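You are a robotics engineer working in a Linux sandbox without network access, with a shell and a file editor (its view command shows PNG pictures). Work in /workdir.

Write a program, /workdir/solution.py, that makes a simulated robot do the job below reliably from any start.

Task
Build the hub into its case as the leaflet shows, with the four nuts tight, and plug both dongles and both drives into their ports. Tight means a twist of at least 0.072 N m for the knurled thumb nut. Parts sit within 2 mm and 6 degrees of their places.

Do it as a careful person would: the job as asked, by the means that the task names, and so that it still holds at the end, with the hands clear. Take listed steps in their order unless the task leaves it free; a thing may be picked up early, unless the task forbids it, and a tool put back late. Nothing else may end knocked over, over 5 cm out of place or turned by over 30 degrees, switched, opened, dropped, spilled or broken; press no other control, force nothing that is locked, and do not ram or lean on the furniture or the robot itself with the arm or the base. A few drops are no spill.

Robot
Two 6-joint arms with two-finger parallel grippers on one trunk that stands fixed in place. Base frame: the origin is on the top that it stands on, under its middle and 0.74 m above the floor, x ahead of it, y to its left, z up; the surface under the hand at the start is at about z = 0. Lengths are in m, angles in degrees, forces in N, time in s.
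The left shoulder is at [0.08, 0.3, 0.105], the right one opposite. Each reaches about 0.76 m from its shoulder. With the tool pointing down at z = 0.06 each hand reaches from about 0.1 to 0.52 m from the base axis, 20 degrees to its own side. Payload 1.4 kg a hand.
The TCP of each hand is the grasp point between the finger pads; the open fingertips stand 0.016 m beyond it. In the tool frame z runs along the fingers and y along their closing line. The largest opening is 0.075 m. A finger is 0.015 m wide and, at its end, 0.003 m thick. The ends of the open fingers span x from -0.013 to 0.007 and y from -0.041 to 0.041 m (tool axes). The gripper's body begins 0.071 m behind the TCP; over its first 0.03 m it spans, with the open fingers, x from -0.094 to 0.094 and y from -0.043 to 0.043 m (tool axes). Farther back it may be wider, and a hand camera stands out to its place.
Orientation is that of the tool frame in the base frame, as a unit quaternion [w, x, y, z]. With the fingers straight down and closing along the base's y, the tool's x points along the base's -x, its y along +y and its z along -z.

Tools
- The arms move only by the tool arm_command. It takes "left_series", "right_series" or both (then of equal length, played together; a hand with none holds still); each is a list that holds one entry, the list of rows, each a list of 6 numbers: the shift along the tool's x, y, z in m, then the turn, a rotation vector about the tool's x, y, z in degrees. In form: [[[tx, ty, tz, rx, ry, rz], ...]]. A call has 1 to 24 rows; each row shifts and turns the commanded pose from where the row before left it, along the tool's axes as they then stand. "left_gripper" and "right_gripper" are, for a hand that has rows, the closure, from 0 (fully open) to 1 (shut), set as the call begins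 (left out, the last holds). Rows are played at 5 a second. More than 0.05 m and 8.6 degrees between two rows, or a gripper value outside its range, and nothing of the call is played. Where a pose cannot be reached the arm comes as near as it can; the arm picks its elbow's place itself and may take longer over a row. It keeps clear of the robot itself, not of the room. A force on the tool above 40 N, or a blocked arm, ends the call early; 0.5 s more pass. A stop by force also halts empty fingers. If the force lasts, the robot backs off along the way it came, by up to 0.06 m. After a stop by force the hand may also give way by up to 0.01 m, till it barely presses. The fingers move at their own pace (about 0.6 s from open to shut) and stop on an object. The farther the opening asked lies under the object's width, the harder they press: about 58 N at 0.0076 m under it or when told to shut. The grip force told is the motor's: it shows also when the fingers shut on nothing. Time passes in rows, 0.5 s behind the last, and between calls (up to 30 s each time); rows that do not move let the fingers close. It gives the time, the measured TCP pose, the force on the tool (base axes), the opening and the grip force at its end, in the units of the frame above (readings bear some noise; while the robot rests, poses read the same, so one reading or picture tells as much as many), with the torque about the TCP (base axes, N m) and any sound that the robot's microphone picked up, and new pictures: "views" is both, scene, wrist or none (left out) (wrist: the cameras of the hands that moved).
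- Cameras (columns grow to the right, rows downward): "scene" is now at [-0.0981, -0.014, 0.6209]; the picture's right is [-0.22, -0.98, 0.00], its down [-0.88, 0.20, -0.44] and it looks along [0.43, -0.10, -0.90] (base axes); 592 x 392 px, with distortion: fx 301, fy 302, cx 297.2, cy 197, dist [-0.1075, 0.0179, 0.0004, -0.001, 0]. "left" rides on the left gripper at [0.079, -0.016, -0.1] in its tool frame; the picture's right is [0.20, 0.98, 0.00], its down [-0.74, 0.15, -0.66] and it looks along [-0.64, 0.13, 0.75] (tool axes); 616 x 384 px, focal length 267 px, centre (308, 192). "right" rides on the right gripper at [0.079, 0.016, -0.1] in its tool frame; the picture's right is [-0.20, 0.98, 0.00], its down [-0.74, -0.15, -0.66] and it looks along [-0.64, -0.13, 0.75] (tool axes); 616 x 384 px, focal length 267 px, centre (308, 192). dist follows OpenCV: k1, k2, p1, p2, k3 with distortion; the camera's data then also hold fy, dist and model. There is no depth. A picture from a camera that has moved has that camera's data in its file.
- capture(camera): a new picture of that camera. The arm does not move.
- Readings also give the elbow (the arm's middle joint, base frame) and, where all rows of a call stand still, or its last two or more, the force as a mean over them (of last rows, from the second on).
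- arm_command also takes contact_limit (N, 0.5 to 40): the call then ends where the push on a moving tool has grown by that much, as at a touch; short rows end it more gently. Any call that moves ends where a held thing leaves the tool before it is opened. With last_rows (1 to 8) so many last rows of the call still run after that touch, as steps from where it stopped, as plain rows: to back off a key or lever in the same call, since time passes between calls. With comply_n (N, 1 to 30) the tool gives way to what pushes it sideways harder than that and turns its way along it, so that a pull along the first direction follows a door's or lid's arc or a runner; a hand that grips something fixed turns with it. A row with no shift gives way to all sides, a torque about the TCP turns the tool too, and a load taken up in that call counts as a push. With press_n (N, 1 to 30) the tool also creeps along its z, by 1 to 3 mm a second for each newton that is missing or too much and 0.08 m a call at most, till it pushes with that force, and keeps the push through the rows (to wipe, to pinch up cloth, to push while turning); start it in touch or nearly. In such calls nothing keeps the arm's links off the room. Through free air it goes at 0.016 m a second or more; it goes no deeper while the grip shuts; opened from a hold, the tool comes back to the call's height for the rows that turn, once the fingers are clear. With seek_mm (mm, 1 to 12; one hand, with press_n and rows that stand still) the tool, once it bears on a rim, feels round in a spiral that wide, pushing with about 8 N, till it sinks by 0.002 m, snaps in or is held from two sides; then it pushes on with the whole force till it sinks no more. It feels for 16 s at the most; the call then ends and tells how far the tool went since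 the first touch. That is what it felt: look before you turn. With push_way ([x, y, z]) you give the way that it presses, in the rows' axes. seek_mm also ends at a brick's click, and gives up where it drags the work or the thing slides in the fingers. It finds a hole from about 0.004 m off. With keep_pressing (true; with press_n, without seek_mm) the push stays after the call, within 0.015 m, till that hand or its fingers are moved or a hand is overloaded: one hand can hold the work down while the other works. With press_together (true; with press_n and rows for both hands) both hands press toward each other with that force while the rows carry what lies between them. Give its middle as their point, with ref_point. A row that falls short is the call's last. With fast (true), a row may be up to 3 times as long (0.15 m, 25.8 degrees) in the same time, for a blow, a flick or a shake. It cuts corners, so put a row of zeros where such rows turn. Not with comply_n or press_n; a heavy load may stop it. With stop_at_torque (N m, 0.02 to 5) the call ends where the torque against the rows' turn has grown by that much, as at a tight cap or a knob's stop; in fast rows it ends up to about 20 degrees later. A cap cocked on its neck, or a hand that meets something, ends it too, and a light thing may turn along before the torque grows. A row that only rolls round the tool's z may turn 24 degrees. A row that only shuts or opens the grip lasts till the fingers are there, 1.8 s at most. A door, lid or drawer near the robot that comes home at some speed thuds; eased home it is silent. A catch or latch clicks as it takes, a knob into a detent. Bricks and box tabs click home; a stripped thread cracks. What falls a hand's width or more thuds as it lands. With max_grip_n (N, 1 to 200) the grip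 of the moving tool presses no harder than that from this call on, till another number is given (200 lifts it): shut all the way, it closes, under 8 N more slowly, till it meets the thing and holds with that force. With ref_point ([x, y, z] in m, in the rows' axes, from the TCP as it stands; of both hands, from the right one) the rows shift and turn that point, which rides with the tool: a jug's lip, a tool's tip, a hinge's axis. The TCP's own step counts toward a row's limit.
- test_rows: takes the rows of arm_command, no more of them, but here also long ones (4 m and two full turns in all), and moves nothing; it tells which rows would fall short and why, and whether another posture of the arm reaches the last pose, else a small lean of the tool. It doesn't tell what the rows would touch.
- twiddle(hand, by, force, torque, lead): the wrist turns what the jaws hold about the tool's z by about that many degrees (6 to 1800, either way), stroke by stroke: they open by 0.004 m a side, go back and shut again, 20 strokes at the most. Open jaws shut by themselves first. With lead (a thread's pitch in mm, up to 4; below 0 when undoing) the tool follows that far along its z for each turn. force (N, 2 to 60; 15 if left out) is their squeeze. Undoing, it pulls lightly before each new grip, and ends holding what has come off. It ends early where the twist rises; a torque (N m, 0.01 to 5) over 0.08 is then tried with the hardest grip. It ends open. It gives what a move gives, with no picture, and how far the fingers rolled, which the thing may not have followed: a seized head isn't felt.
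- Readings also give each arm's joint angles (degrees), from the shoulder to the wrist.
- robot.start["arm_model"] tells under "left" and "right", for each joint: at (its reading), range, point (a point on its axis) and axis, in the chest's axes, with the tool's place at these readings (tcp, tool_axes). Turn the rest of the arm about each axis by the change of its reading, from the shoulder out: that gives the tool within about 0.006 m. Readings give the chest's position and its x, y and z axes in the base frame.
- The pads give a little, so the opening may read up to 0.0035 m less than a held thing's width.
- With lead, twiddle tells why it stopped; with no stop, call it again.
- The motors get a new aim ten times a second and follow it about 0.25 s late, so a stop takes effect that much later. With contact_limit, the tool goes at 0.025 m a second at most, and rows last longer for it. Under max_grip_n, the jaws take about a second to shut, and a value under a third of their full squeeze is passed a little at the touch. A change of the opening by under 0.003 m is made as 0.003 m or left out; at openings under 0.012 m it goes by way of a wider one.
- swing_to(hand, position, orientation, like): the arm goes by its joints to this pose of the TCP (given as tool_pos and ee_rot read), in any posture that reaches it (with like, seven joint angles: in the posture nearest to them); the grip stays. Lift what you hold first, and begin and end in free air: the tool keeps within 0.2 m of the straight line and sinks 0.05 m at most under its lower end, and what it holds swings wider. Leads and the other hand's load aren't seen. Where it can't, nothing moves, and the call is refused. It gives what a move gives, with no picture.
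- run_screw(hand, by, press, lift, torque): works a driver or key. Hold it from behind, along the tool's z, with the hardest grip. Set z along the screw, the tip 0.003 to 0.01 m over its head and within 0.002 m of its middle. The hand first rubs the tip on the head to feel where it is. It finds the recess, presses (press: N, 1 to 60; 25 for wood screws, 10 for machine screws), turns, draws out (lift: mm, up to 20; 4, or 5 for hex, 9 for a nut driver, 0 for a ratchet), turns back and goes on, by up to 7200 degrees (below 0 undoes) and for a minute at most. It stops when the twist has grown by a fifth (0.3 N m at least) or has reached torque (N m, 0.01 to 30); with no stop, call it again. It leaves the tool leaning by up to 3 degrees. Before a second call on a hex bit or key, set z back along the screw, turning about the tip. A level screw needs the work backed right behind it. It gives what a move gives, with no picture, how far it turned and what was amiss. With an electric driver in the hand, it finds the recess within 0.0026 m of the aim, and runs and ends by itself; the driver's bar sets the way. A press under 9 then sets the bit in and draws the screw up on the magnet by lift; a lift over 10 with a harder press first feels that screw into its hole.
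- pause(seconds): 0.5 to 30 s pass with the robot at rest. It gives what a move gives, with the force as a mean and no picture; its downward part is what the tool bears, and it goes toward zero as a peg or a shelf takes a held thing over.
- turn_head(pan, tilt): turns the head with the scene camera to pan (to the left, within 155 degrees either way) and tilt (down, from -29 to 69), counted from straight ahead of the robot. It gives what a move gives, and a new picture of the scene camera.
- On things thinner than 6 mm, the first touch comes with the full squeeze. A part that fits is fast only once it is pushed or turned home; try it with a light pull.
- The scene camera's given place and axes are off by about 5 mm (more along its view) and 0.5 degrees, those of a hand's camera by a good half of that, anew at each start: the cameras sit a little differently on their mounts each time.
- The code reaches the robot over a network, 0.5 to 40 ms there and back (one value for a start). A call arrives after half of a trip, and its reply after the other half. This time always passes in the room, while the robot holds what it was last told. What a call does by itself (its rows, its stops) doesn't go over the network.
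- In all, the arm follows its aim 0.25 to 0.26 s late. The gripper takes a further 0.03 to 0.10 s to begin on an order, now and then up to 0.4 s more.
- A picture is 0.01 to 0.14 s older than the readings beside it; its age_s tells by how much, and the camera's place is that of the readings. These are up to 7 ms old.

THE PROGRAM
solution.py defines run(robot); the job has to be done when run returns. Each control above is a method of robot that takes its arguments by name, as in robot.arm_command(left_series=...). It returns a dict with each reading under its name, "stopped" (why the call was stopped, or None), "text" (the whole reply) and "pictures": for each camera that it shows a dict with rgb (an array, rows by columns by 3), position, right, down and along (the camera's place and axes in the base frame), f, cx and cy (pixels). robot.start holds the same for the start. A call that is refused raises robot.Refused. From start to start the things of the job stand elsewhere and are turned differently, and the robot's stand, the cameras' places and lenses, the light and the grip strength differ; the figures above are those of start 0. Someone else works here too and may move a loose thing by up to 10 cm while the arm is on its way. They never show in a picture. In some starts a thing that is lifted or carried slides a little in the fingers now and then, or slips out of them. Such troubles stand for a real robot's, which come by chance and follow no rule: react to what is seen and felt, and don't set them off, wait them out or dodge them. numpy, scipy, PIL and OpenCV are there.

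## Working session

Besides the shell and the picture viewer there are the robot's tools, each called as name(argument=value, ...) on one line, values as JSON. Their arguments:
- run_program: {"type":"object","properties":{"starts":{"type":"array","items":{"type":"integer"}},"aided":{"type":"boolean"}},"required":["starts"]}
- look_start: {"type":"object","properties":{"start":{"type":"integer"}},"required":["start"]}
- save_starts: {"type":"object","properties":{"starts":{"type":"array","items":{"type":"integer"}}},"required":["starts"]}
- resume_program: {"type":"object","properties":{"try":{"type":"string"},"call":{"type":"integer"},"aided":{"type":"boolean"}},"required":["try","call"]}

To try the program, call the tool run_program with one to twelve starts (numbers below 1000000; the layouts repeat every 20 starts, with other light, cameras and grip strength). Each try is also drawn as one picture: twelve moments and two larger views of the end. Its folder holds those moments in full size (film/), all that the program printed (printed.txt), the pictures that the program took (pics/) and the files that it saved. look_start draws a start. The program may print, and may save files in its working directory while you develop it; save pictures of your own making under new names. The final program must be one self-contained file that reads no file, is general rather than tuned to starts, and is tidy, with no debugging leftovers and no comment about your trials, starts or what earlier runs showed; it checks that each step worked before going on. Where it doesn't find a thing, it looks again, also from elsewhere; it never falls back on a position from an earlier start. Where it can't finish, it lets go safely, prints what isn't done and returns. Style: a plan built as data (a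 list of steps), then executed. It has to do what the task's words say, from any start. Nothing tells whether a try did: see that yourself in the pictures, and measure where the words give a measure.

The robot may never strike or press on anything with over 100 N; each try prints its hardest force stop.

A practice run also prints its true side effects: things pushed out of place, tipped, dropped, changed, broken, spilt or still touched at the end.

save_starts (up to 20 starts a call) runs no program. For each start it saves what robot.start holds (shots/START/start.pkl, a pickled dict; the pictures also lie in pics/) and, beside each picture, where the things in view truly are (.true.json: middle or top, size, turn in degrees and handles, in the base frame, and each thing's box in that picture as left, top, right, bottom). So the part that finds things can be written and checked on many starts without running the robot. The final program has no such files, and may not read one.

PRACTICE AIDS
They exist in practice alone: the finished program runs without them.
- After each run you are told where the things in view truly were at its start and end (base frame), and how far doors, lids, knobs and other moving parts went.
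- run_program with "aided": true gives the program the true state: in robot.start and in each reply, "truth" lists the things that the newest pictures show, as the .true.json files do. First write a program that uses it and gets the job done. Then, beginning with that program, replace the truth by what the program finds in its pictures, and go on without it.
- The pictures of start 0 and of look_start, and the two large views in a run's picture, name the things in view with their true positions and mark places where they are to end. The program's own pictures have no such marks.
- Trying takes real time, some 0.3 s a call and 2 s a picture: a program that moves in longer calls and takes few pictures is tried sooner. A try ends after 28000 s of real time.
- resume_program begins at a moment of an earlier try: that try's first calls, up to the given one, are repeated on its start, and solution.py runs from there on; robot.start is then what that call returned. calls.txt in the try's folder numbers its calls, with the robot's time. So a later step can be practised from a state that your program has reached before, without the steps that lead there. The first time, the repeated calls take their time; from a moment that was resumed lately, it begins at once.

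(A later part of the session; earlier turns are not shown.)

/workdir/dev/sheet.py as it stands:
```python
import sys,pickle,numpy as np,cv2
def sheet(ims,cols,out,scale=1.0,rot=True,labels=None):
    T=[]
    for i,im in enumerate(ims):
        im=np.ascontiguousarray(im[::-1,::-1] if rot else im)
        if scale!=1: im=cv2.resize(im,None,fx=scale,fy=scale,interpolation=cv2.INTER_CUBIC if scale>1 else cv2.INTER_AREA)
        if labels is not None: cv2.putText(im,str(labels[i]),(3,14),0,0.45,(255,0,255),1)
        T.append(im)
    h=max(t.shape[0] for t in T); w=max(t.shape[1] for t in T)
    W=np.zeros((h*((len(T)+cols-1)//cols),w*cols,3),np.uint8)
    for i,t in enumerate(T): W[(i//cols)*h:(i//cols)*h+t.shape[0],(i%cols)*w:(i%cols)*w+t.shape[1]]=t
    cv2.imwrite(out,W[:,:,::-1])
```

```bash
cd /workdir && cat src/70_skills.py src/90_run.py
```

```text
# ---------------------------------------------------------------- handling parts


class Handler(Finder):
    """Takes parts, carries them and lays them down."""

    def check_load(self, arm, view, touching=None):
        """Corrects how the part sits in the jaws. Along `touching` (world axes) its place is known from a touch."""
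        part, spreads = arm.load, [np.diag([0.4, 0.15, 0.4, 0, 1, 0]), np.diag([2, 0.2, 2, 0, 6, 0])]
        if touching is not None:
            way = touching @ arm.pose[:3, :3]
            for spread in spreads:
                spread[:3, 0], spread[:3, 2] = 3 * spread[0, 0] * unit(np.cross((0, 1, 0), way)), 0.2 * way
        fits = []
        for spread in spreads:
            fits.append(Fit(view, view.bodies, [part], {part: along_axes(part.pose, spread)}, search=(1.5, 1), spacing=1.5))
            fits[-1].undo()
        fit = fits[int(fits[1].share > fits[0].share + 0.15)]
        fit.put(fit.values * (fit.share > 0.3))
        return fit

    def pick(self, move):
        arm, part = move.arm, move.part
        rise = apply(part.pose, part.kind.points)[:, 2].max() - lowest(part.pose @ move.grasp, FINGER_POINTS) + 3
        self.travel(arm, arm.eased(shift(z=[rise + 5]) @ part.pose @ move.grasp)[0], width=move.width + 2 * GAP)
        fit = locate(self.look(arm), part, (3, 3, 0, 0, 0, 9), [part.kind.dim])
        if not fit.holds and len(fit.good) > 15:
            self.lose(part, part.pose[:3, 3])
            raise Trouble(f'the {part.kind.name} is not where it was')
        goal = part.pose @ move.grasp
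        arm.settle(arm.eased(shift(z=[rise]) @ goal)[0], within=1.5)
        arm.settle(goal, within=1.0)
        # A hard squeeze would jam a spacer on its peg, so it is held lightly till it is off.
        pegged = part.kind.is_round and lowest(part.pose, part.kind.points) > MAT + 3
        arm.grip(move.width - (1.2 if pegged else part.kind.squeeze))
        if arm.squeeze < 2 or not move.width - 4.5 < arm.width < np.ptp(apply(inv(move.grasp), part.kind.points)[:, 1]) + 1:
            self.lose(part, part.pose[:3, 3])
            raise Trouble(f'the jaws did not close on the {part.kind.name}')
        self.loose.remove(part)
        part.hold(inv(move.grasp))
        arm.load = part
        # Pressed on its support, the part is at a known height, and so one picture tells how it sits in the jaws.
        arm.follow([shift(z=-3) @ goal] * 2, pace=2)
        view = self.look(arm, strained=True)
        part.pose = twist(twist_of(arm.mount @ inv(view.pose) @ goal) * (1, 0, 1, 0, 1, 0)) @ part.pose
        self.check_load(arm, view, touching=UP)
        arm.follow(arm.eased(shift(z=[6, 16]) @ goal), pace=4)
        if pegged:
            arm.grip(move.width - part.kind.squeeze)
        if np.linalg.norm((part.pose - inv(move.grasp))[:3, 3]) > 4:
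            raise Trouble(f'the {part.kind.name} sits badly in the jaws')

    def let_go(self, arm):
        arm.load = None
        arm.grip(arm.width + 2 * GAP)

    def rise(self, arm):
        arm.follow(arm.eased(shift(z=[7, 14, 20]) @ arm.pose), pace=7)

    def put_down(self, move):
        arm, kind = move.arm, move.part.kind
        goal = move.goal @ move.grasp
        self.travel(arm, arm.eased(shift(z=[10]) @ goal)[0])
        self.check_load(arm, self.look(arm))
        under = min(lowest(goal @ arm.load.pose, kind.points), lowest(goal, FINGER_POINTS))
        arm.settle(shift(z=MAT + 4 - under) @ goal, within=2)
        arm.follow([shift(z=MAT - 1.5 - under) @ goal] * 2, pace=2)
        self.loose.append(at_rest(kind, arm.pose @ arm.load.pose))
        self.let_go(arm)
        self.rise(arm)

    def free_spots(self, part):
        """Places on the mat with room for the fingers; first those that both arms reach well."""
        spots = triple(*grid(np.arange(-125, 126, 25), np.arange(-200, 201, 25), MAT))
        spots = spots[np.all(np.abs(spots[:, :2]) < BOARD - 0.6 * part.kind.radius - 15, axis=1)]
        spots = spots[self.terrain(22, without=part).room(frame(pos=spots), np.zeros((1, 3))) > -1]
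        return spots[np.argsort(np.max([np.linalg.norm(spots - arm.foot, axis=1) for arm in self.arms], 0))][:40:2]

    def lay_aside(self, part, picks):
        """The move that lays a part on the mat in one of these grasps."""
        planner = Planner(self, part)
        for spot in self.free_spots(part) if picks else []:
            for move in planner.to_ground(part, spot, picks):
                return move
        raise Trouble(f'no hand can move the {part.kind.name}')

    def dislodge(self, part):
        """Gets a part out of a corner in which no proper grasp fits, and looks how it has come to lie."""
        try:
            move = self.lay_aside(part, list(Planner(self, part).picks(part, CRAMPED)))
        except Trouble:
            self.lose(part, part.pose[:3, 3])
            raise
        self.pick(move)
        self.put_down(move)
        self.lose(self.loose[-1], move.goal[:3, 3])
        self.search()

    def fetch(self, kind, seat, way, back, liking):
        """Takes a part of this kind in a grasp that suits its seat, by way of the mat if there is none as it lies."""
        seating = CASE @ seat, back * way, liking
        for _ in range(6):
            parts = self.find(kind)
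            move = best_of(Planner(self, part).to_seat(part, *seating) for part in parts)
            if move:
                self.pick(move)
                move.way = way
                return move
            moves = (Planner(self, part).stopover(part, self.free_spots(part), *seating) for part in parts)
            move = next(filter(None, moves), None)
            if move:
                self.pick(move)
                self.put_down(move)
            else:
                self.dislodge(parts[0])
        raise Trouble(f'the {kind.name} does not come to lie so that it can be taken')

    def clear_hands(self):
        """Takes the hands off whatever they touch; what they still hold is laid on the mat."""
        for arm in self.arms:
            if arm.has_lost_load:
                self.lose(arm.load, apply(arm.pose, TIP))
                arm.load = None
        for arm in sorted(self.arms, key=lambda arm: arm.load is None):
            if not arm.parked:
                arm.relax()
                if arm.load and arm.load.kind.front:
                    arm.follow([frame(pos=-14 * (arm.pose @ arm.load.pose)[:3, 0]) @ arm.pose] * 2, pace=3)
                if not arm.load and arm.squeeze > 4 and arm.width > 2:
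                    self.let_go(arm)
                self.rise(arm)
        for arm in self.arms:
            if arm.load:
                self.put_down(self.lay_aside(arm.load, [(arm, arm.width, inv(arm.load.pose)[None], np.zeros(1))]))


# ---------------------------------------------------------------- fitting parts

# How far beside the aim each further peck goes: across the jaws' closing line, and along it.
PECKS = np.vstack([np.zeros((3, 2)), ring(1.05, count=6)[[0, 3, 1, 4, 2, 5]], (0, 0), ring(2, count=10)[[0, 5, 1, 6, 4, 9, 2, 7, 3, 8]]])
STROKE = -7.5 * np.arange(30)   # the turns that a nut goes through in one grip
CONE = 1.8                      # how far a nut sinks on a post's tip before it is turned
PITCH, TURNS = 0.5, 9           # a nut's thread, and the turns within which it must get tight
TWIST = 0.13                    # N m; a nut is turned till it takes that much more than when it runs free
SOCKET = 9.5                    # how far a plug goes in
# The rising pushes (N) on a plug, each with how far it is past the port's rim by then if it is in line.
PUSHES = [(4, 0.5), (7, 1.2), (10, 1.9), (12.5, 2.6), (15, 3.9), (17.5, 3.9), (19, 3.9)]
BRACE = 18                      # N with which the other hand holds the board down during the harder ones
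ATTEMPTS = 7


def outward(tools):
    """Merit of tool poses whose camera looks away from the case's middle, and so sees the held part against the mat."""
    return 3 * np.minimum((unit(tools[:, :2, 3] - CASE[:2, 3]) * -tools[:, :2, 0]).sum(1), 0.5)


def mouth_of(kind, seat):
    """How high over its seat a part meets the tips of the posts."""
    return POST_TIP - seat[2, 3] + kind.heights[0]


def sweep(arm, poses):
    """Through how many of the poses in a row the arm can go."""
    return np.minimum.accumulate(arm.leeway(poses).min(1) > 0).sum()


class Worker(Handler):
    """Puts parts in their places."""

    def __init__(self, robot):
        super().__init__(robot)
        self.threaded, self.twists = None, []   # the move of a nut that is on its post, and its twist every 30 degrees
        self.rim = 0.0                          # the least depth at which the plug in hand has been stopped

    def seat_of(self, move, back=0.0):
        return self.case.pose @ inv(CASE) @ frame(pos=np.multiply.outer(back, move.way)) @ move.goal

    def aim(self, move, back):
        """The tool's pose that holds the part that far back from its seat."""
        return self.seat_of(move, back) @ inv(move.part.pose)

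    def line_ups(self, move, mouth):
        """Lines the part up where it begins to enter, `mouth` back from its seat, again and again with small side steps."""
        arm = move.arm
        for across, along in PECKS[:7] if move.part.kind.is_round else PECKS:
            arm.follow([self.aim(move, mouth + 5)], pace=3)
            self.check_load(arm, self.look(arm))
            jaws = arm.pose[:3, 1]
            aside = frame(pos=along * jaws + across * np.cross(move.way, jaws))
            arm.approach(aside @ self.aim(move, mouth + 3), 5 * move.way)
            say('   peck', across, along)
            yield aside
        raise Trouble(f'the {move.part.kind.name} does not go in')

    def slip_on(self, move, mouth, depth, lead=0.0):
        """Pecks at the posts with the part till it goes on. One with a `lead` goes on only that far, as a picture has to tell."""
        arm, part = move.arm, move.part
        self.travel(arm, arm.eased(self.aim(move, [mouth + 9]))[0])
        for aside in self.line_ups(move, mouth):
            for further in (0, 5):
                arm.follow([aside @ self.aim(move, mouth - depth - further)] * 2, pace=1.5)
                miss = arm.miss(self.aim(move, mouth))
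                say('   pecked', miss, arm.force)
                if not lead and miss[2] > min(5.5, mouth - 2) and np.linalg.norm(miss[:2]) < 2.5:
                    return
                if lead or not part.kind.is_round or not 2.5 < miss[2] < 5.5:
                    break
            if miss[2] < 5 and part.kind.is_round:
                view = self.look(arm, strained=True)
                self.check_load(arm, view)
                tool = view.pose @ inv(arm.mount)
                placed = tool @ part.pose
                off = (self.seat_of(move, mouth - lead) - placed)[:3, 3]
                say('   blocked', off, np.cross(unit((placed - view.pose)[:3, 3]), off))
                if lead and np.linalg.norm(np.cross(unit((placed - view.pose)[:3, 3]), off)) < 0.55:
                    part.pose = inv(tool) @ frame(pos=off) @ placed
                    return
                part.pose = inv(tool) @ shift(z=off[2] + lead - 0.3) @ placed
                self.check_load(arm, view, touching=UP)

    def stack(self, kind, seat):
        """Slips a spacer or a plate over the posts and down to its seat."""
        mouth = mouth_of(kind, seat)
        move = self.fetch(kind, seat, UP, mouth + 4, lambda arm, tools: kind.is_round * outward(tools) - 0.08 * np.abs(tilt_of(tools) - 12))
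        self.slip_on(move, mouth, min(9, mouth + 2))
        move.arm.follow([self.aim(move, -0.5)] * 2, pace=3)
        say('   down', move.arm.miss(self.aim(move, 0)), move.arm.force)
        self.let_go(move.arm)

    def stroke(self, move, height, hold):
        """Turns the nut as far as the wrist allows or till it is tight, opens the jaws, and tells whether it is tight."""
        arm, twists = move.arm, self.twists
        poses = self.seat_of(move, height) @ spin(z=STROKE) @ hold
        for last in range(4, max(sweep(arm, poses) - 1, 5), 4):
            arm.follow(poses[last - 3:last + 1])
            twists.append(arm.torque[2])
            if len(twists) > 20 and twists[-1] > np.median(twists) + TWIST:
                arm.follow([poses[last] @ inv(hold) @ spin(z=-7) @ hold])
                say('   tight', arm.torque[2], np.median(twists), np.array(twists[-12:]), len(twists))
                self.let_go(arm)
                return True
        self.let_go(arm)
        arm.follow(shift(z=1) @ poses[last::-1])
        return False

    def screw(self, kind, seat):
        """Sets a nut on its post and turns it down, stroke by stroke, till the twist has risen enough."""
        def liking(arm, tools):
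            roll = arm.sign * arm.joints_for(tools)[:, 5]
            turned = CASE @ seat @ spin(z=-60) @ inv(CASE @ seat) @ tools
            fine = (np.abs(tilt_of(tools)) < 6) & (roll > 45) & (arm.leeway(turned).min(1) > 0)
            return np.where(fine, -np.abs(tilt_of(tools)) - 0.05 * np.abs(roll - 100), -np.inf)

        mouth = mouth_of(kind, seat)
        if not self.threaded:
            move = self.fetch(kind, seat, UP, mouth + 2, liking)
            self.slip_on(move, mouth, 6, lead=CONE)
            self.threaded, self.twists, move.arm.load = move, [], None
            self.stroke(move, mouth - CONE - 2, inv(move.part.pose))
        move, arm, enough = self.threaded, self.threaded.arm, len(self.twists) + 12 * TURNS
        nut = Part(kind, self.seat_of(move, mouth))
        holds = inv(nut.pose) @ grasps(nut, *grid(YAWS, (0, 2.5, 5)))
        hold = max(holds, key=lambda hold: sweep(arm, nut.pose @ spin(z=STROKE) @ hold) - abs(tilt_of(hold)))
        say('   hold', sweep(arm, nut.pose @ spin(z=STROKE) @ hold), tilt_of(hold), len(self.twists))
        self.travel(arm, arm.eased(self.seat_of(move, [mouth + 8]) @ hold)[0], width=move.width + 2 * GAP)
        while len(self.twists) < enough:
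            height = max(mouth - CONE - PITCH * len(self.twists) / 12, 0.3)
            self.look(arm)
            arm.settle(self.seat_of(move, height) @ hold, within=1.2)
            arm.grip(move.width - 9)
            if arm.width < move.width - 4:
                self.threaded = None
                self.lose(move.part, CASE[:3, 3])
                raise Trouble('the nut has fallen off its post')
            if self.stroke(move, height, hold):
                self.threaded = None
                return
        raise Trouble('the nut does not get tight')

    def brace(self, arm):
        """Presses the board down near the edge on the arm's own side, so that a push does not slide it."""
        x, y, yaws, tilts = grid(np.arange(-120, 121, 30), (170, 200), (-30, 0, 30), (0, 15))
        tools = shift(x, y * arm.sign, MAT) @ attitude(yaws, tilts) @ frame(pos=-TIP)
        merits = Planner(self, None).rate(arm, shift(z=2) @ tools, 20) + 0.05 * y - 0.01 * np.abs(x)
        arm.parked, goal = False, tools[merits.argmax()]
        self.fly(arm, shift(z=15) @ goal, width=0)
        arm.follow([shift(z=-2) @ goal] * 2, pace=2.5)
        arm.press(goal, -BRACE * UP)

    def push_home(self, move, aside):
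        """Pushes a plug ever harder while it gives, till it snaps home. A share of the push goes down, so that the case does not tip."""
        arm, mouth = move.arm, self.aim(move, SOCKET)
        arm.follow([aside @ self.aim(move, SOCKET - 3)] * 2, pace=1.5)
        depth, depths = arm.miss(mouth) @ move.way, []
        for force, least in PUSHES:
            if force > 8 and not arm.mate.push.any():
                self.brace(arm.mate)
            arm.press(aside @ self.aim(move, max(SOCKET - depth - 2, 2)), -force * (move.way + 0.17 * UP))
            depth = arm.miss(mouth) @ move.way
            depths.append(depth)
            self.rim = min(self.rim, depth)
            if 'snap' in arm.heard or depth < self.rim + least or np.linalg.norm(arm.miss(mouth) - depth * move.way) > 3.2:
                break
        say('   pushed', np.array(depths), twist_of(inv(self.seat_of(move, SOCKET)) @ arm.pose @ move.part.pose), arm.heard)

    def plug_in(self, kind, seat):
        """Pushes a plug into its port with the hand on that side, while the other one holds the board."""
        def liking(arm, tools):
            return -0.03 * np.abs(tilt_of(tools) - 25) - (0 if arm.sign * seat[1, 3] > 0 else np.inf)

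        move = self.fetch(kind, seat, -seat[:3, 0], SOCKET + 9, liking)
        arm, move.arm.heard, self.rim = move.arm, '', 0.3
        self.travel(arm, self.aim(move, SOCKET + 9))
        for aside in self.line_ups(move, SOCKET):
            with contextlib.suppress(Trouble):
                self.push_home(move, aside)
            for each in (arm, arm.mate):
                each.unsettle(1.0 * (not arm.mate.parked))
                if each.push.any():
                    each.relax()
            if 'snap' in arm.heard:
                break
            arm.follow([frame(pos=move.way * (arm.miss(self.aim(move, SOCKET + 3)) @ move.way)) @ arm.pose] * 2, pace=2.5)
        self.let_go(arm)

    def confirm(self, kind, seat):
        """Tells by pictures whether a part is at its seat; if so, it counts to the case from then on."""
        place = (CASE @ seat)[:3, 3]
        nearest = min(self.arms, key=lambda arm: np.linalg.norm(apply(arm.pose, TIP) - place))
        for view in itertools.chain([self.look(nearest)], self.tour(place[None], np.ones(1), 4)):
            part = Part(kind, self.case.pose @ seat)
            fit = locate(view, part, (0.3, 2, 0.5, 0, 0, 0) if kind.front else (0.4, 0.4, 2, 0, 0, 1), [kind.dim])
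            off = np.linalg.norm((part.pose - self.case.pose @ seat)[:3, 3])
            say('   confirm', fit.share, len(fit.good), (part.pose - self.case.pose @ seat)[:3, 3])
            if fit.holds and off < 2:
                self.case.solids = self.case.solids + [solid.moved(seat) for solid in kind.solids]
                return True
        self.lose(part, place)
        return False

    def carry_out(self, skill, kind, seat):
        """Does one step of the plan, and begins again from where things are if something goes wrong."""
        self.failed, fitted, trouble = [], False, None
        for _ in range(ATTEMPTS):
            try:
                if trouble and not fitted:
                    self.clear_hands()
                    self.search()
                if not fitted:
                    getattr(self, skill)(kind, seat)
                    fitted = True
                self.clear_hands()
                if self.confirm(kind, seat):
                    return
                fitted, trouble = False, Trouble(f'the {kind.name} is not at its seat')
            except Trouble as latest:
                trouble = latest
                self.failed.append(self.attempted)
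            say('RETRY', trouble)
        raise trouble

    def prepare(self):
        for arm in self.arms:
            self.get_bearings(arm)
        self.search()

    def finish(self):
        """Leaves the hands empty and clear of the work, as far as they can move."""
        for action in [self.clear_hands] + [functools.partial(self.park, arm) for arm in self.arms]:
            try:
                action()
            except (Trouble, self.robot.Refused) as trouble:
                print(f'While clearing the hands: {trouble}.')
# ---------------------------------------------------------------- the job


def port(kind, side, end):
    """The seat of a plug in the port on the left (1) or right (-1) side, at the far (1) or near (-1) end."""
    return shift(11.85 * end, (39 - SOCKET + kind.front) * side, 12.45) @ spin(z=-90 * side)


# Each step: the skill, the part, and its seat in the frame of the case bottom's top face.
PLAN = ([('stack', SHORT, shift(x, y, 4)) for x, y in POSTS]
        + [('stack', HUB, shift(z=8.8))]
        + [('stack', LONG, shift(x, y, 15.6)) for x, y in POSTS]
        + [('stack', COVER, shift(z=23.1))]
        + [('screw', NUT, shift(x, y, 29.1)) for x, y in POSTS]
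        + [('plug_in', kind, port(kind, side, end))
           for kind, side, end in ((DONGLE, 1, -1), (DONGLE, -1, 1), (RED_DRIVE, 1, 1), (BLUE_DRIVE, -1, -1))])


def run(robot):
    worker, left = None, list(PLAN)
    try:
        worker = Worker(robot)
        worker.prepare()
        while left:
            worker.carry_out(*left[0])
            del left[0]
    except (Trouble, robot.Refused) as trouble:
        print(f'Stopped: {trouble}.')
        print('Not done:', ', '.join(f'{skill} {kind.name}' for skill, kind, _ in left))
    if worker:
        worker.finish()
```

```bash
cd /workdir && cat src/10_solids.py src/30_view.py; cat dev/harness.py
```

```text
# ---------------------------------------------------------------- shapes


class Solid:
    """A convex piece of one colour. A piece that is not `sharp` only hides others and takes up room."""

    def __init__(self, points, colour, top=None, bottom=None, sharp=True):
        points = np.asarray(points, float)
        hull = ConvexHull(points)
        planes, face = np.unique(np.round(hull.equations, 6) + 0.0, axis=0, return_inverse=True)
        self.points, self.planes, self.sharp = points[hull.vertices], planes, sharp
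        self.colours = np.tile(np.array(colour, float), (len(planes), 1))
        for way, paint in ((1, top), (-1, bottom)):
            if paint is not None:
                self.colours[way * planes[:, 2] > 0.99] = paint
        edges = np.array([(*np.delete(hull.simplices[i], k), face[i], face[j])
                          for i, beside in enumerate(hull.neighbors) for k, j in enumerate(beside) if face[i] < face[j]])
        self.ends, self.sides = points[edges[:, :2]], edges[:, 2:]
        self.painted = np.any(self.colours[self.sides[:, 0]] != self.colours[self.sides[:, 1]], axis=1)

    def cast(self, origin, rays):
        """Depth at which each ray enters (inf for a miss), and the colour there."""
        height = self.planes[:, :3] @ origin + self.planes[:, 3]
        slope = rays @ self.planes[:, :3].T
        slope[slope == 0] = 1e-12
        depth = -height / slope
        enter = np.where(slope < 0, depth, -np.inf)
        face, near = enter.argmax(1), enter.max(1)
        far = np.where(slope > 0, depth, np.inf).min(1)
        return np.where((near < far) & (near > 0), near, np.inf), self.colours[face]

    def moved(self, pose):
        other = copy.copy(self)
        other.points, other.ends, other.planes = apply(pose, self.points), apply(pose, self.ends), self.planes @ inv(pose)
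        return other

    def dotted(self, spacing):
        """Points along all edges."""
        points = np.vstack([np.linspace(a, b, int(np.linalg.norm(b - a) / spacing) + 2) for a, b in self.ends])
        return points[np.unique(np.round(points / spacing * 2), axis=0, return_index=True)[1]]


def prism(outline, low, high, colour, **style):
    return Solid([(x, y, z) for x, y in outline for z in (low, high)], colour, **style)


def box(xs, ys, zs, colour, **style):
    return Solid(list(itertools.product(xs, ys, zs)), colour, **style)


def soft_box(xs, ys, zs, radius, colour):
    """A box whose edges are rounded off."""
    corners, middle = np.array(list(itertools.product(xs, ys, zs)), float), np.mean([xs, ys, zs], 1)
    return Solid([corner + np.sign(middle - corner) * 0.62 * radius * inset for corner in corners for inset in 1 - np.eye(3)], colour)


def ring(radius, x=0.0, y=0.0, count=24):
    angles = np.arange(count) * 2 * np.pi / count
    return np.c_[x + radius * np.cos(angles), y + radius * np.sin(angles)]


def rounded(half, radius):
    return np.vstack([ring(radius, x, y, 16) for x, y in itertools.product((radius - half, half - radius), repeat=2)])


class Body:
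    """Solids that move together, with their pose in the world or, if `held`, in the tool frame."""

    def __init__(self, solids, pose=np.eye(4), held=False):
        self.solids, self.pose, self.held = solids, pose, held



# ---------------------------------------------------------------- pictures


def tone(rgb):
    """Log brightness and two log colour ratios: their differences do not depend on the light."""
    logs = np.log(np.asarray(rgb, np.float32) + 12)
    return np.stack([logs.mean(-1), logs[..., 0] - logs[..., 1], logs[..., 2] - logs[..., 1]], -1)


GAMMA = 2.0
TONE_TRUST = 1 / np.array([0.3, 0.12, 0.12]) ** 2


class Outline:
    """Points on the visible edges of bodies, each with the change of tone expected across it."""

    def __init__(self, owner, points, along, contrast, side):
        self.owner, self.points, self.along, self.contrast, self.side = owner, points, along, contrast, side

    def pick(self, keep):
        return Outline(*(field[keep] for field in (self.owner, self.points, self.along, self.contrast, self.side)))


class View:
    """One picture, with the camera's pose in the world and (for a hand camera) on its tool."""

    def __init__(self, picture, pose=None, mount=None):
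        self.rgb = np.asarray(picture['rgb'], np.float32)
        self.size = np.array(self.rgb.shape[1::-1])
        self.focal = np.array([picture['f'], picture.get('fy', picture['f'])])
        self.centre = np.array([picture['cx'], picture['cy']]) - 0.5
        if np.any(picture.get('dist', 0)):
            lens = np.array([[self.focal[0], 0, self.centre[0]], [0, self.focal[1], self.centre[1]], [0, 0, 1]])
            self.rgb = cv2.undistort(self.rgb, lens, np.array(picture['dist'], float))
        axes = Rotation.from_matrix(np.c_[picture['right'], picture['down'], picture['along']]).as_matrix()
        self.given = frame(axes, 1000 * np.array(picture['position']))
        self.pose = self.given if pose is None else pose
        self.mount, self.placed, self.bodies = mount, False, []

    def relative(self, body):
        return inv(self.mount if body.held else self.pose) @ body.pose

    def pixels(self, points):
        return points[..., :2] / np.maximum(points[..., 2:], 1e-3) * self.focal + self.centre

    def rays(self, pixels):
        return np.concatenate([(pixels - self.centre) / self.focal, np.ones(pixels.shape[:-1] + (1,))], -1)

    def on_level(self, pixels, height):
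        """Where the pixels' rays meet a level plane."""
        rays = self.rays(pixels) @ self.pose[:3, :3].T
        return self.pose[:3, 3] + rays * (height - self.pose[2, 3]) / np.minimum(rays[..., 2:], -1e-6)

    def inside(self, pixels, margin=0):
        return np.all((pixels >= margin) & (pixels <= self.size - 1 - margin), axis=-1)

    def sample(self, pixels, image=None):
        pixels = pixels.astype(np.float32)
        image = self.rgb if image is None else image
        return cv2.remap(image, pixels[..., 0], pixels[..., 1], cv2.INTER_LINEAR, borderMode=cv2.BORDER_REPLICATE)

    def cast(self, bodies, pixels):
        """Depth, colour and index of the body that the model shows at each pixel."""
        depth, colour, owner = np.full(len(pixels), np.inf), np.zeros((len(pixels), 3)), np.full(len(pixels), -1)
        rays, (u, v) = self.rays(pixels), pixels.T.copy()
        for index, body in enumerate(bodies):
            pose = self.relative(body)
            origin = inv(pose)[:3, 3]
            for solid in body.solids:
                corners = apply(pose, solid.points)
                if corners[:, 2].max() < 1:
                    continue
                near = np.arange(len(pixels))
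                if corners[:, 2].min() > 1:
                    spots = self.pixels(corners)
                    (left, top), (right, bottom) = spots.min(0), spots.max(0)
                    near = np.flatnonzero((u >= left) & (u <= right) & (v >= top) & (v <= bottom))
                if len(near):
                    found, paint = solid.cast(origin, rays[near] @ pose[:3, :3])
                    nearer = found < depth[near]
                    near = near[nearer]
                    depth[near], colour[near], owner[near] = found[nearer], paint[nearer], index
        return depth, colour, owner

    def outline(self, bodies, wanted, spacing=3.0, gap=2.0):
        """The edges of the `wanted` bodies that should show clearly, given all `bodies`."""
        parts = []
        for index, body in enumerate(bodies):
            if body not in wanted:
                continue
            pose = self.relative(body)
            origin = inv(pose)[:3, 3]
            ends = []
            for solid in body.solids:
                if solid.sharp:
                    front = (solid.planes[:, :3] @ origin + solid.planes[:, 3] > 0)[solid.sides]
                    ends.append(solid.ends[(front[:, 0] != front[:, 1]) | (front.all(1) & solid.painted)])
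            if not ends:
                continue
            ends = np.concatenate(ends)
            along = ends[:, 1] - ends[:, 0]
            cuts = np.ceil(np.linalg.norm(along, axis=1) / 12).astype(int)
            edge = np.repeat(np.arange(len(ends)), cuts)
            along = along[edge] / cuts[edge, None]
            first = ends[edge, 0] + along * (np.arange(len(edge)) - (np.cumsum(cuts) - cuts)[edge])[:, None]
            a, b = apply(pose, first), apply(pose, first + along)
            length = np.linalg.norm(self.pixels(a) - self.pixels(b), axis=1)
            length *= (np.minimum(a[:, 2], b[:, 2]) > 15) & self.inside(self.pixels((a + b) / 2), -40)
            total = np.cumsum(length)
            marks = np.arange(spacing / 2, total[-1], spacing)
            edge = np.searchsorted(total, marks)
            points = first[edge] + along[edge] * (1 - (total[edge] - marks) / length[edge])[:, None]
            parts.append((np.full(len(edge), index), points, unit(along[edge])))
        if not parts:
            parts = [(np.zeros(0, int), np.zeros((0, 3)), np.zeros((0, 3)))]
        owner, points, along = (np.concatenate(field) for field in zip(*parts))
        line = Outline(owner, points, along, np.zeros((len(owner), 3)), np.ones(len(owner)))
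        spots, normals, placed = self.place(bodies, line)
        offsets = np.array([-gap, -0.3, 0.3, gap])
        probes = spots[:, None] + offsets[:, None] * normals[:, None]
        depth, colour, _ = self.cast(bodies, probes.reshape(-1, 2))
        depth, colour = depth.reshape(-1, 4) - placed[:, 2:], colour.reshape(-1, 4, 3)
        line.contrast = tone(colour[:, 2]) - tone(colour[:, 1])
        line.side = np.where(np.abs(depth[:, 1]) < np.abs(depth[:, 2]), 1.0, -1.0)
        seen = (depth[:, 1:3].min(1) > -1.5) & (np.abs(depth[:, 1:3]).min(1) < 2.5) & np.isfinite(depth).all(1)
        clean = np.all((colour[:, 0] == colour[:, 1]) & (colour[:, 2] == colour[:, 3]), axis=1)
        return line.pick(seen & clean & (line.contrast ** 2 @ TONE_TRUST > 1.35) & self.inside(spots, 3))

    def place(self, bodies, line):
        """Where the outline's points fall in the picture, the normals there, and the points in camera axes."""
        poses = np.array([self.relative(body) for body in bodies])[line.owner]
        points = np.einsum('nij,nj->ni', poses[:, :3, :3], line.points) + poses[:, :3, 3]
        spots = self.pixels(points)
        tangent = unit(self.pixels(points + 0.1 * np.einsum('nij,nj->ni', poses[:, :3, :3], line.along)) - spots)
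        return spots, tangent[:, ::-1] * (1, -1), points

    def edges(self, spots, normals, contrast, reach):
        """How far along each normal the expected edge lies, and how clear it is (0 to 1)."""
        if not len(spots):
            return np.zeros(0), np.zeros(0)
        steps = np.arange(-reach - 3, reach + 3.01, 0.5)
        probes = spots[:, None] + steps[:, None] * normals[:, None]
        aside = (normals[:, ::-1] * (0.7, -0.7))[:, None]
        profile = (self.sample(probes - aside) + self.sample(probes + aside)) / 2
        tones = tone(profile)
        change = tones[:, 8:-4] - tones[:, 4:-8]
        match = np.einsum('nsk,nk->ns', change, contrast * TONE_TRUST) / (contrast ** 2 @ TONE_TRUST)[:, None]
        peak = np.zeros(match.shape, bool)
        peak[:, 1:-1] = (match[:, 1:-1] >= match[:, :-2]) & (match[:, 1:-1] > match[:, 2:])
        merit = np.clip(match, 0, 0.6) * peak * np.exp(-0.5 * (steps[6:-6] / reach) ** 2)
        best, rows = merit.argmax(1), np.arange(len(spots))
        window = np.maximum(profile[rows[:, None], best[:, None] + np.arange(2, 11)], 0) ** GAMMA
        slope = np.einsum('nsk,nk->ns', np.diff(window, axis=1), window[:, -2] - window[:, 1])
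        slope = np.maximum(slope - 0.2 * slope.max(1, keepdims=True), 0) + 1e-9
        offset = steps[best + 6] + slope @ np.arange(-1.75, 2, 0.5) / slope.sum(1)
        clear = np.clip(match[rows, best] * peak[rows, best] / 0.3 - 0.4, 0, 1)
        return offset, clear * self.inside(spots + offset[:, None] * normals, 2)

    def agreement(self, spots, normals, contrast, blur):
        """How well the picture shows the expected edges at spots (trials by points), up to 1 for each."""
        tones = tone(cv2.GaussianBlur(self.rgb, (0, 0), blur))
        change = self.sample(spots + 1.7 * blur * normals, tones) - self.sample(spots - 1.7 * blur * normals, tones)
        match = np.einsum('tnk,nk->tn', change, contrast * TONE_TRUST) / (contrast ** 2 @ TONE_TRUST)
        return np.clip(match / 0.6, -0.3, 1) * self.inside(spots, 2)


class Fit:
    """Moves the view or bodies until the outlines of the `wanted` bodies lie on the edges in the picture.

    `free` maps each thing that may move to how far it may be off: six deviations along and about its own
    axes, or several mixtures of these as columns. `values` holds the moves found, in units of these deviations.
    """

    def __init__(self, view, bodies, wanted, free, reaches=(3, 2, 1.5), search=(), spacing=3.0, gap=1.5):
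        self.view, self.bodies, self.wanted, self.gap = view, bodies, wanted, gap
        self.poses = {thing: thing.pose for thing in free}
        self.roots = [spread if np.ndim(spread) == 2 else np.diag(spread)[:, np.flatnonzero(spread)] for spread in free.values()]
        self.values = np.zeros(sum(root.shape[1] for root in self.roots))
        if search:
            self.search(search)
        for reach in reaches:
            self.refine(reach, spacing)

    def put(self, values):
        first = 0
        for (thing, pose), root in zip(self.poses.items(), self.roots):
            thing.pose = pose @ twist(root @ values[first:first + root.shape[1]])
            first += root.shape[1]

    def undo(self):
        self.put(0 * self.values)

    def linearise(self, spacing):
        """The outline, its spots and normals in the picture, and how the spots move with the values."""
        line = self.view.outline(self.bodies, self.wanted, spacing, self.gap)
        spots, normals, _ = self.view.place(self.bodies, line)
        slopes = np.zeros((len(self.values),) + spots.shape)
        for k, nudge in enumerate(0.01 * np.eye(len(self.values))):
            self.put(self.values + nudge)
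            slopes[k] = (self.view.place(self.bodies, line)[0] - spots) / 0.01
        self.put(self.values)
        return line, spots, normals, slopes

    def search(self, blurs, trials=3000):
        """Tries many values, ever closer round the best ones, on ever sharper pictures."""
        line, spots, normals, slopes = self.linearise(2.0)
        if not len(spots):
            return
        some = slice(None, None, len(spots) // 150 + 1)
        spots, normals, contrast, slopes = spots[some], normals[some], line.contrast[some], slopes[:, some]
        effect, ways = np.linalg.eigh(np.einsum('ank,bnk->ab', slopes, slopes) / len(spots))
        dice, best, stride = np.random.default_rng(0), np.zeros((1, len(effect))), np.full(len(effect), 1.3)
        for blur in blurs:
            tried = best[dice.integers(len(best), size=trials)] + (dice.normal(size=(trials, len(effect))) * stride) @ ways.T
            tried = np.vstack([best, tried])
            score = self.view.agreement(spots + np.tensordot(tried, slopes, 1), normals, contrast, blur).mean(1)
            best = tried[np.argsort(0.004 * (tried ** 2).sum(1) - score)[:12]]
            stride = np.minimum(0.5, 0.6 * blur / np.sqrt(np.abs(effect) + 1e-9))
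        self.values = best[0]
        self.put(self.values)

    def refine(self, reach, spacing):
        line, spots, normals, slopes = self.linearise(spacing)
        offset, clear = self.view.edges(spots, normals, line.contrast, reach)
        slopes = np.einsum('ank,nk->na', slopes, normals)
        step = np.zeros(len(self.values))
        for scale in np.geomspace(reach, max(reach / 4, 0.45), 6):
            weight = clear / (1 + ((offset - slopes @ step) / scale) ** 2) ** 2 / 0.5 ** 2 * spacing / 3
            information = (slopes.T * weight) @ slopes + np.eye(len(step))
            step = np.linalg.solve(information, (slopes.T * weight) @ offset - self.values)
        self.values, self.covariance = self.values + step, np.linalg.inv(information)
        self.put(self.values)
        self.owner, self.good = line.owner, (np.abs(offset - slopes @ step) < 0.8) & (clear > 0.3)
        self.share = self.good.sum() / (len(self.good) + 3)
        self.holds = self.share >= min(0.4, 0.2 + 20 / (len(self.good) + 3))




# ================================================================ development harness
import pickle as _pk, io as _io, base64 as _b64, zlib as _zl, time as _time, traceback as _tb
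np.set_printoptions(precision=2, suppress=True, linewidth=200)
_G = globals()
_NAMES = ['Solid', 'Body', 'Part', 'Kind', 'Arm', 'Chain', 'Bench', 'Worker', 'View', 'Move', 'SHORT', 'LONG', 'NUT', 'HUB', 'COVER', 'DONGLE', 'RED_DRIVE', 'BLUE_DRIVE']
def _table():
    t = {n: _G[n] for n in _NAMES}
    for n in _NAMES[10:]: t[n + '.s'] = _G[n].solids
    for s in SIGNS: t['F%d' % s] = FINGERS[s]
    return t
def dumps(obj):
    ids = {id(v): k for k, v in _table().items()}
    class P(_pk.Pickler):
        def persistent_id(s, o):
            if type(o).__name__ in ('Rec', 'Fake'): return 'robot'
            return ids.get(id(o))
    f = _io.BytesIO(); P(f).dump(obj); return _zl.compress(f.getvalue())
def loads(data, robot=None):
    t = dict(_table(), robot=robot)
    class U(_pk.Unpickler):
        def persistent_load(s, k): return t[k]
    w = U(_io.BytesIO(_zl.decompress(data))).load(); [a.__dict__.setdefault(k, v) for a in w.arms for k, v in dict(mate=w.arms[a is w.arms[0]], push=np.zeros(3), heard='', sign=1 if a.side == 'left' else -1).items()]; return w
class Rec:
    def __init__(s, robot):
        s._r = robot; s.start = robot.start; s.Refused = robot.Refused
        s.log = [('start', {}, s._slim(robot.start))]; s.notes = []; s.lines = []; s.base = 0
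    def _slim(s, r):
        d = dict(r); d['pictures'] = {k: {a: b for a, b in p.items() if a != 'rgb'} for k, p in r.get('pictures', {}).items()}
        return d
    def __getattr__(s, name):
        f = getattr(s._r, name)
        def g(**k):
            r = f(**k); s.log.append((name, k, s._slim(r)))
            odd = [f'{key}: {r[key]}' for key in r if not key.startswith(('left_', 'right_', 'chest', 'head', 'left joints', 'right joints')) and key not in ('text', 'pictures', 'truth', 'clock', 'stopped', 'taken')]
            if odd or r.get('stopped'): say('   !', name, r.get('stopped'), odd)
            return r
        return g
    def save(s):
        _pk.dump((s.log, s.notes), open('rec.pkl', 'wb')); open('log.txt', 'w').write('\n'.join(s.lines) + '\n')
REC = None
def say(*a):
    if REC is not None: REC.lines.append(f'[{REC.base + len(REC.log) - 1}] ' + ' '.join(str(round(float(x), 2)) if isinstance(x, (float, np.floating)) else str(x) for x in a))
def wrap(cls, name, before=None, after=None):
    if not hasattr(cls, name): return
    f = getattr(cls, name)
    def g(self, *a, **k):
        if REC is None: return f(self, *a, **k)
        if before: before(self, *a, **k)
        try: r = f(self, *a, **k)
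        except Trouble as e:
            if not getattr(e, 'told', 0): say('  TROUBLE in', name, ':', e); e.told = 1
            raise
        if after: after(self, r, *a, **k)
        return r
    setattr(cls, name, g)
LAST = {}
def _fit_done(self, r, view, bodies, wanted, free, *a, **k):
    LAST['fit'] = self
wrap(Fit, '__init__', after=_fit_done)
def _moved(fit):
    return ' '.join(str(twist_of(inv(p) @ t.pose)) for t, p in fit.poses.items())
def snap(self, arm, view, tag):
    last = max(i for i, e in enumerate(REC.log) if arm.side in e[2]['pictures'])
    REC.notes.append(dict(tag=tag, call=last, side=arm.side, pose=view.pose, mount=view.mount, state=dumps(self)))
def _looked(self, view, arm, *a, **k):
    f = LAST['fit']; say('    look', arm.side, 'note', len(REC.notes), 'placed' if view.placed else 'NOT PLACED', 'share', f.share, 'n', len(f.good), _moved(f)); snap(self, arm, view, 'look')
wrap(Bench, 'look', after=_looked)
_locate = locate
def locate(view, part, *a):
    f = _locate(view, part, *a)
    import sys
    if REC is not None and sys._getframe(1).f_code.co_name in ('pick', 'confirm', 'screw'):
        self = sys._getframe(1).f_locals['self']; arm = [a for a in self.arms if a.mount is view.mount][0]
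        say('    locate', part.kind.name, 'note', len(REC.notes), 'share', f.share, 'n', len(f.good), part.pose[:3, 3], _moved(f))
        keep = self.loose; self.loose = keep + [part] * (part not in keep); snap(self, arm, view, 'locate'); self.loose = keep
    return f
def _loaded(self, r, arm, view, *a, **k):
    f = r; say('    load', 'note', len(REC.notes), 'share', f.share, 'n', len(f.good), arm.load and arm.load.pose[:3, 3], _moved(f)); snap(self, arm, view, 'load')
wrap(Worker, 'check_load', after=_loaded)
def _yt(T): return np.array([heading(-T[:3, 0]), np.degrees(np.arctan2(-T[2, 0], -T[2, 2]))])
wrap(Worker, 'pick', before=lambda s, m: say('  pick', m.part.kind.name, m.arm.side, m.part.pose[:3, 3], 'lean', lean_of(m.part.pose), 'yaw,tilt', _yt(m.part.pose @ m.grasp), '->', m.goal[:3, 3], _yt(m.goal @ m.grasp), 'merit', m.merit))
wrap(Arm, 'approach', after=lambda s, r, goal, *a, **k: say('    approached', s.miss(goal), 'trim', s.trim))
wrap(Arm, 'grip', after=lambda s, r, w, *a, **k: say('    grip', w, s.width, REC.log[-1][2][s.side + '_finger_force']))
wrap(Arm, 'find_mount', after=lambda s, r: say('  mount', s.side, s.mount[:3, 3], LAST['fit'].share))
wrap(Bench, 'get_bearings', after=lambda s, r, arm: say('  errors', arm.errors[:24]))
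for _n in ('fly', 'put_down', 'stack', 'screw', 'plug_in', 'fetch', 'stopover', 'find', 'pick', 'clear_hands'): wrap(Worker, _n)
RESUME = None
def checkpoint(worker, index):
    say('CHECKPOINT', index); open(f'state_{index}_{REC.base + len(REC.log) - 1}.bin', 'wb').write(dumps(worker))
def dev_run(robot):
    if RESUME:
        first, REC.base, data = RESUME; worker = loads(_b64.b64decode(data), robot); first = FIRST or first
    else:
        first = 0; worker = Worker(robot); worker.prepare()
    say('MISSING', [k.name for k, _ in worker.missing])
    try:
        for index, step in list(enumerate(PLAN))[first:STOP]:
            checkpoint(worker, index); say('STEP', index, step[0], step[1].name, step[2][:3, 3])
            worker.carry_out(*step)
        checkpoint(worker, STOP or 18)
    finally:
        if STOP is None: worker.finish()
STOP = FIRST = None
def run(robot):
    global REC
    REC = Rec(robot); t = _time.process_time()
    try: dev_run(REC)
    except Trouble as e: say('ENDED', e)
    except Exception: say(_tb.format_exc()[-900:])
    say('cpu', _time.process_time() - t); REC.save(); print('\n'.join([l for l in REC.lines if 'RETRY' in l or 'ENDED' in l or 'Error' in l or 'MISSING [\'' in l][-6:] + [l for l in REC.lines if 'STEP' in l][-1:])[-600:])
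```

```bash
cd /workdir && cat dev/plans.py dev/standid.py dev/pk2.py dev/fake.py dev/resume.sh dev/g.sh; ls; ls runs 2>/dev/null | tail -5
```

```text
"""plans.py : the first move for each awkward loose part of each layout"""
exec(open('/workdir/dev/lay.py').read().rsplit("\nif __"+"name__",1)[0])
import time
S=states()
for k in [int(a) for a in sys.argv[1:]] or sorted(S):
    f,w=S[k]
    for p in list(w.loose):
        if p.kind is LONG:
            t=time.time(); seat=PLAN[5][2]; seating=CASE@seat,(mouth_of(LONG,seat)+4)*UP,lambda arm, tools: outward(tools) - 0.08 * np.abs(tilt_of(tools) - 12)
            P=Planner(w,p); m=P.to_seat(p,*seating); how='direct'
            if not m: m=P.stopover(p,w.free_spots(p),*seating); how='stopover'
            if not m:
                try: m=w.lay_aside(p,list(P.picks(p,CRAMPED))); how='dislodge'
                except Trouble: how='NONE'
            if m:
                T=p.pose@m.grasp
                if how!='direct' or m.merit<-7: print(k,p.pose[:3,3],how,m.arm.side,'yaw %.0f tilt %.0f tip z %.1f'%(heading(-T[:3,0]),tilt_of(T),apply(T,TIP)[2]),'part in tool',inv(m.grasp)[:3,3],'merit %.1f'%m.merit,'%.1fs'%(time.time()-t))
            else: print(k,p.pose[:3,3],how)
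"""standid.py run starts..: can each part be found on its stand from the recorded search views?"""
exec(open('/workdir/dev/v.py').read().rsplit("\nif __"+"name__",1)[0])
import time
def say(*a): print('    ',re.sub(r' +',' ',' '.join(str(x) for x in a))[:150])
import re
for s in sys.argv[2:]:
    log,notes=load(int(sys.argv[1]),int(s)); N=[n for n in notes[8:40] if n['tag']=='look']
    for idx in (4,):
        views=[]; hits=0; seen=0; place=None
        for n in N:
            w,arm,v=note_view(log,n)
            if len([p for p in w.loose if p.kind is SHORT])<4: break
            p=w.loose[idx]; v.bodies=[b for b in v.bodies if b is not p]; P=p.pose[:3,3]; d=np.linalg.norm(P-v.pose[:3,3])
            px=v.pixels(apply(inv(v.pose),P))
            if d<300 and v.inside(px,25) and v.cast([p]+v.bodies,px[None])[2][0]==0:
                seen+=1; near=[q for q in Ground(v).suspects(p.kind) if np.linalg.norm((q-P)[:2])<25+p.kind.radius/2]
                hits+=bool(near); views.append((d,v))
                if near and place is None: place=near[0]
        t=time.time()
        print(s,p.kind.name,'suspected',hits,'of',seen)
        if place is not None:
            q=identify([v for d,v in sorted(views,key=lambda a:a[0])[:3]],p.kind,place); print('      ->',q and (q.pose-p.pose)[:3,3],'%.0fs'%(time.time()-t))
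"""pk2.py run... : for each first pick of a short spacer, the peg's y in the tool frame call by call"""
exec(open('/workdir/dev/v.py').read().rsplit("\nif __"+"name__",1)[0])
import glob,re
rows=[]
for run in sys.argv[1:]:
  for d in sorted(glob.glob('/workdir/runs/%03d_start*'%int(run))):
    s=int(d.split('start')[1]); done=set()
    try: log,notes=load(int(run),s)
    except Exception: continue
    for k,n in enumerate(notes):
        if n['tag']=='locate' and k+2<len(notes) and notes[k+2]['tag']=='load' and notes[k+1]['call']-n['call']<13:
            w=loads(notes[k+2]['state']); arm=[a for a in w.arms if a.side==n['side']][0]
            if arm.load.kind is not SHORT: continue
            w0=loads(n['state']); a0=[a for a in w0.arms if a.side==n['side']][0]; T=notes[k+2]['pose']@inv(notes[k+2]['mount'])
            peg=min((P[:3,3] for kd,P in STANDS if kd is SHORT),key=lambda q:np.linalg.norm(q-T[:3,3]))
            if tuple(peg) in done or np.linalg.norm((peg-T[:3,3])[:2])>10: continue
            done.add(tuple(peg))
            c=notes[k+2]['call']; S=n['side']; ys=[]; g=[]
            for i in range(n['call']+1,c):
                a0.take(log[i][2]); ys.append(apply(inv(a0.pose),peg)[1]); g.append(S+'_gripper' in log[i][1])
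            j=g.index(True); F=log[c+1][2][S+'_wrist_force'][2]
            rows.append((abs(ys[j-1]),f"{run} {s} {c} {S[0]} pre {ys[j-1]:.1f} then {np.round(ys[j:],1)} pic {apply(inv(T),peg)[1]:.1f} z {apply(inv(T),peg)[2]:.1f} x {apply(inv(T),peg)[0]:.1f} sq {[log[n['call']+1+i][2][S+'_finger_force'] for i in range(j,len(g)-1)]} Fz {F} {'STUCK' if F<-6.5 else ''}"))
for _,r in sorted(rows): print(re.sub(r' +',' ',r).replace('[ ','[').replace(' ]',']'))
exec(open('/workdir/dev/lib.py').read()); exec(open('/workdir/dev/harness.py').read())
class Fake: pass
def bench(s):
    r=Fake(); r.start=pickle.load(open(f'/workdir/shots/{s}/start.pkl','rb')); return Worker(r)
#!/bin/bash
# resume.sh run start step [stop] [extra files]: builds a program that goes on from that checkpoint, prints the call
cd /workdir; f=$(ls runs/$(printf %03d $1)_start$2/state_$3_*.bin | head -1); call=$(basename $f .bin | cut -d_ -f3)
echo "RESUME = ($3, $call, '$(base64 -w0 $f)'); STOP = ${4:-None}" > /tmp/resume.py
dev/build.sh "${@:5}" /tmp/resume.py; echo "try $(basename $(dirname $f)) call $call"
#!/bin/bash
# g.sh run start from to [pattern] [width]
f=$(ls -d /workdir/runs/$(printf %03d $1)_start$2)/log.txt
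awk -v a=$3 -v b=$4 '{n=substr($1,2)+0; if ($1 ~ /^\[[0-9]+\]$/) c=n; if (c>=a && c<=b) print}' $f | grep -E "${5:-.}" | sed 's/  */ /g; s/\[ /[/g; s/ \]/]/g' | cut -c1-${6:-170}
__pycache__
dev
old
pics
runs
shots
solution.py
src
start0
035_start22
035_start23
035_start26
035_start34
035_start35
```

```bash
cd /workdir && cp -r src old/src_034b && cat dev/v.py | head -40; cat dev/lib.py; grep -h identify runs/034_start34/log.txt | cut -c1-170 | sed 's/  */ /g'; cat dev/lay.py | head -30
```

```text
"""v.py half scale cols run:start:note[n],note.. ...   zoomed overlays round the fingertips (n: no overlay; b: both)"""
exec(open('/workdir/dev/fake.py').read())
def note_view(log,n):
    w=loads(n['state']); arm=[a for a in w.arms if a.side==n['side']][0]
    v=View(pic(log[n['call']][2]['pictures'][n['side']]),n['pose'],n['mount']); v.bodies=w.bodies(arm); return w,arm,v
if __name__=='__main__':
    half,scale,cols=int(sys.argv[1]),float(sys.argv[2]),int(sys.argv[3]); ims=[]; labels=[]
    for arg in sys.argv[4:]:
        r,s,ns=arg.split(':'); log,notes=load(int(r),int(s))
        for a in ns.split(','):
            n=notes[int(a.rstrip('nb'))]; w,arm,v=note_view(log,n)
            for B in [None] if a.endswith('n') else [None,v.bodies] if a.endswith('b') else [v.bodies]:
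                ims.append(zoom(v,apply(v.pose@inv(v.mount),TIP+(-8,0,6)),half,scale,B) if half else overlay(v,B,scale=scale)); labels.append(f'{s}:{a}')
    sheet(ims,cols,'/tmp/s.png',labels=labels)
import glob, pickle, sys, json, time
sys.path.insert(0,'/workdir/dev')
for _f in sorted(glob.glob('/workdir/src/*.py')): exec(compile(open(_f).read(), _f, 'exec'))
from sheet import sheet
np.set_printoptions(precision=2, suppress=True, linewidth=200)
def overlay(view,bodies,wanted=None,scale=3,crop=None,gap=0.4):
    im=cv2.resize(np.clip(view.rgb,0,255).astype(np.uint8),None,fx=scale,fy=scale,interpolation=cv2.INTER_CUBIC)
    if bodies:
        line=view.outline(bodies,bodies if wanted is None else wanted,spacing=2.0,gap=gap)
        sp,n,_=view.place(bodies,line)
        for p in sp:
            x,y=np.round((p+0.5)*scale-0.5).astype(int); im[y:y+1+(scale>2),x:x+1+(scale>2)]=(255,0,255)
    if crop is not None: im=im[max(0,int(crop[1]*scale)):max(1,int(crop[3]*scale)),max(0,int(crop[0]*scale)):max(1,int(crop[2]*scale))]
    return im if im.size else np.zeros((4,4,3),np.uint8)
def zoom(view,point,half,scale,bodies=None,**k):
    c=np.round(view.pixels(apply(inv(view.pose),point))).astype(int)
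    hx,hy=(half,half) if np.isscalar(half) else half
    return overlay(view,bodies,scale=scale,crop=(c[0]-hx,c[1]-hy,c[0]+hx,c[1]+hy),**k)
def rundir(run,start=None):
    if isinstance(run,str): return run if run.startswith('/') else '/workdir/runs/'+run
    return sorted(glob.glob(f'/workdir/runs/{run:03d}_start{"*" if start is None else start}'))[0]
def load(run,start=None):
    d=rundir(run,start)
    log,notes=pickle.load(open(d+'/rec.pkl','rb'))
    files={c:sorted(glob.glob(f'{d}/pics/*_{c}.png'),key=lambda f:int(f.split('/')[-1].split('_')[0])) for c in ('left','right','scene')}
    for c in files:
        have=[e[2]['pictures'][c] for e in log if c in e[2]['pictures']]
        for p,f in zip(have[::-1],files[c][::-1]): p['file']=f
    return log,notes
def pic(p): return dict(p,rgb=cv2.imread(p['file'])[:,:,::-1].copy())
[47] identify long spacer [-50.61 79.8 16.25] | 0 0.66 0.72 [-50.78 78.79 16.25] 0 | 90 0.19 0.30 [-50.85 79.46 13.95] 55
[54] identify long spacer [-58.01 135.06 16.25] | 0 0.91 0.87 [-58.48 133. 16.25] 0 | 90 0.48 0.50 [-56.12 132.86 13.95] 89
[61] identify long spacer [-96.75 -4.02 16.25] | 0 0.85 0.92 [-96. -3.06 16.25] 0 | 90 0.07 0.41 [-96.18 -2.81 13.95] 37
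[71] identify nut [ 3.01 195.5 14.75] | 0 0.99 0.88 [ 1.86 192.9 14.75] 0 | 90 0.90 0.46 [ 0.8 193.4 16.2] 60
[81] identify nut [-28.66 280.11 4.55] | 180 -0.26 0.16 [-34.66 285.11 4.55] 0 | 56 -0.29 0.14 [-22.66 281.11 5.82] -45
[88] identify nut [62.5 27.16 14.75] | 0 0.77 0.84 [61.16 28.89 14.75] 0 | 180 0.62 0.52 [61.6 30.12 14.75] 0
[95] identify nut [ 47.33 -36.98 14.75] | 0 0.94 0.88 [ 45.96 -34.2 14.75] 0 | 180 0.71 0.57 [ 46.34 -32.15 14.75] 0
[103] identify long spacer [-154.58 -178.85 6.05] | 0 -0.26 0.68 [-144.12 -174.25 6.05] 0
[113] identify nut [ 133.18 -161.86 14.75] | 0 0.91 0.87 [ 129.99 -161.7 14.75] 0 | 180 0.70 0.61 [ 129.27 -163.53 14.75] 0
[402] identify long spacer [-10.01 -53.87 16.25] | 90 0.87 0.85 [ -9.19 -54.6 13.95] -11 | 90 0.93 0.83 [ -9.2 -54.63 13.95] 169
"""lay.py : loose parts of each layout as the first search found them, from the step-0 checkpoints"""
exec(open('/workdir/dev/fake.py').read())
import glob,re
def states():
    out={}
    for f in sorted(glob.glob('/workdir/runs/0[23]*_start*/state_0_*.bin')):
        s=int(re.search(r'start(\d+)',f).group(1))
        try: w=loads(open(f,'rb').read())
        except Exception as e: continue
        w.board=make_board()
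        if sum(p.kind in (LONG,NUT) for p in w.loose)==8: out[s%20]=(f,w)
    return out
if __name__=='__main__':
    for k,(f,w) in sorted(states().items()):
        print(k,f[14:26],'feet',w.arms[0].foot[:2].round(),' '.join('%s(%.0f,%.0f)%s'%(p.kind.name[0],*p.pose[:2,3],'' if lean_of(p.pose)<20 else '@%.0f'%lean_of(p.pose)) for p in w.loose if p.kind in (LONG,NUT)))
```

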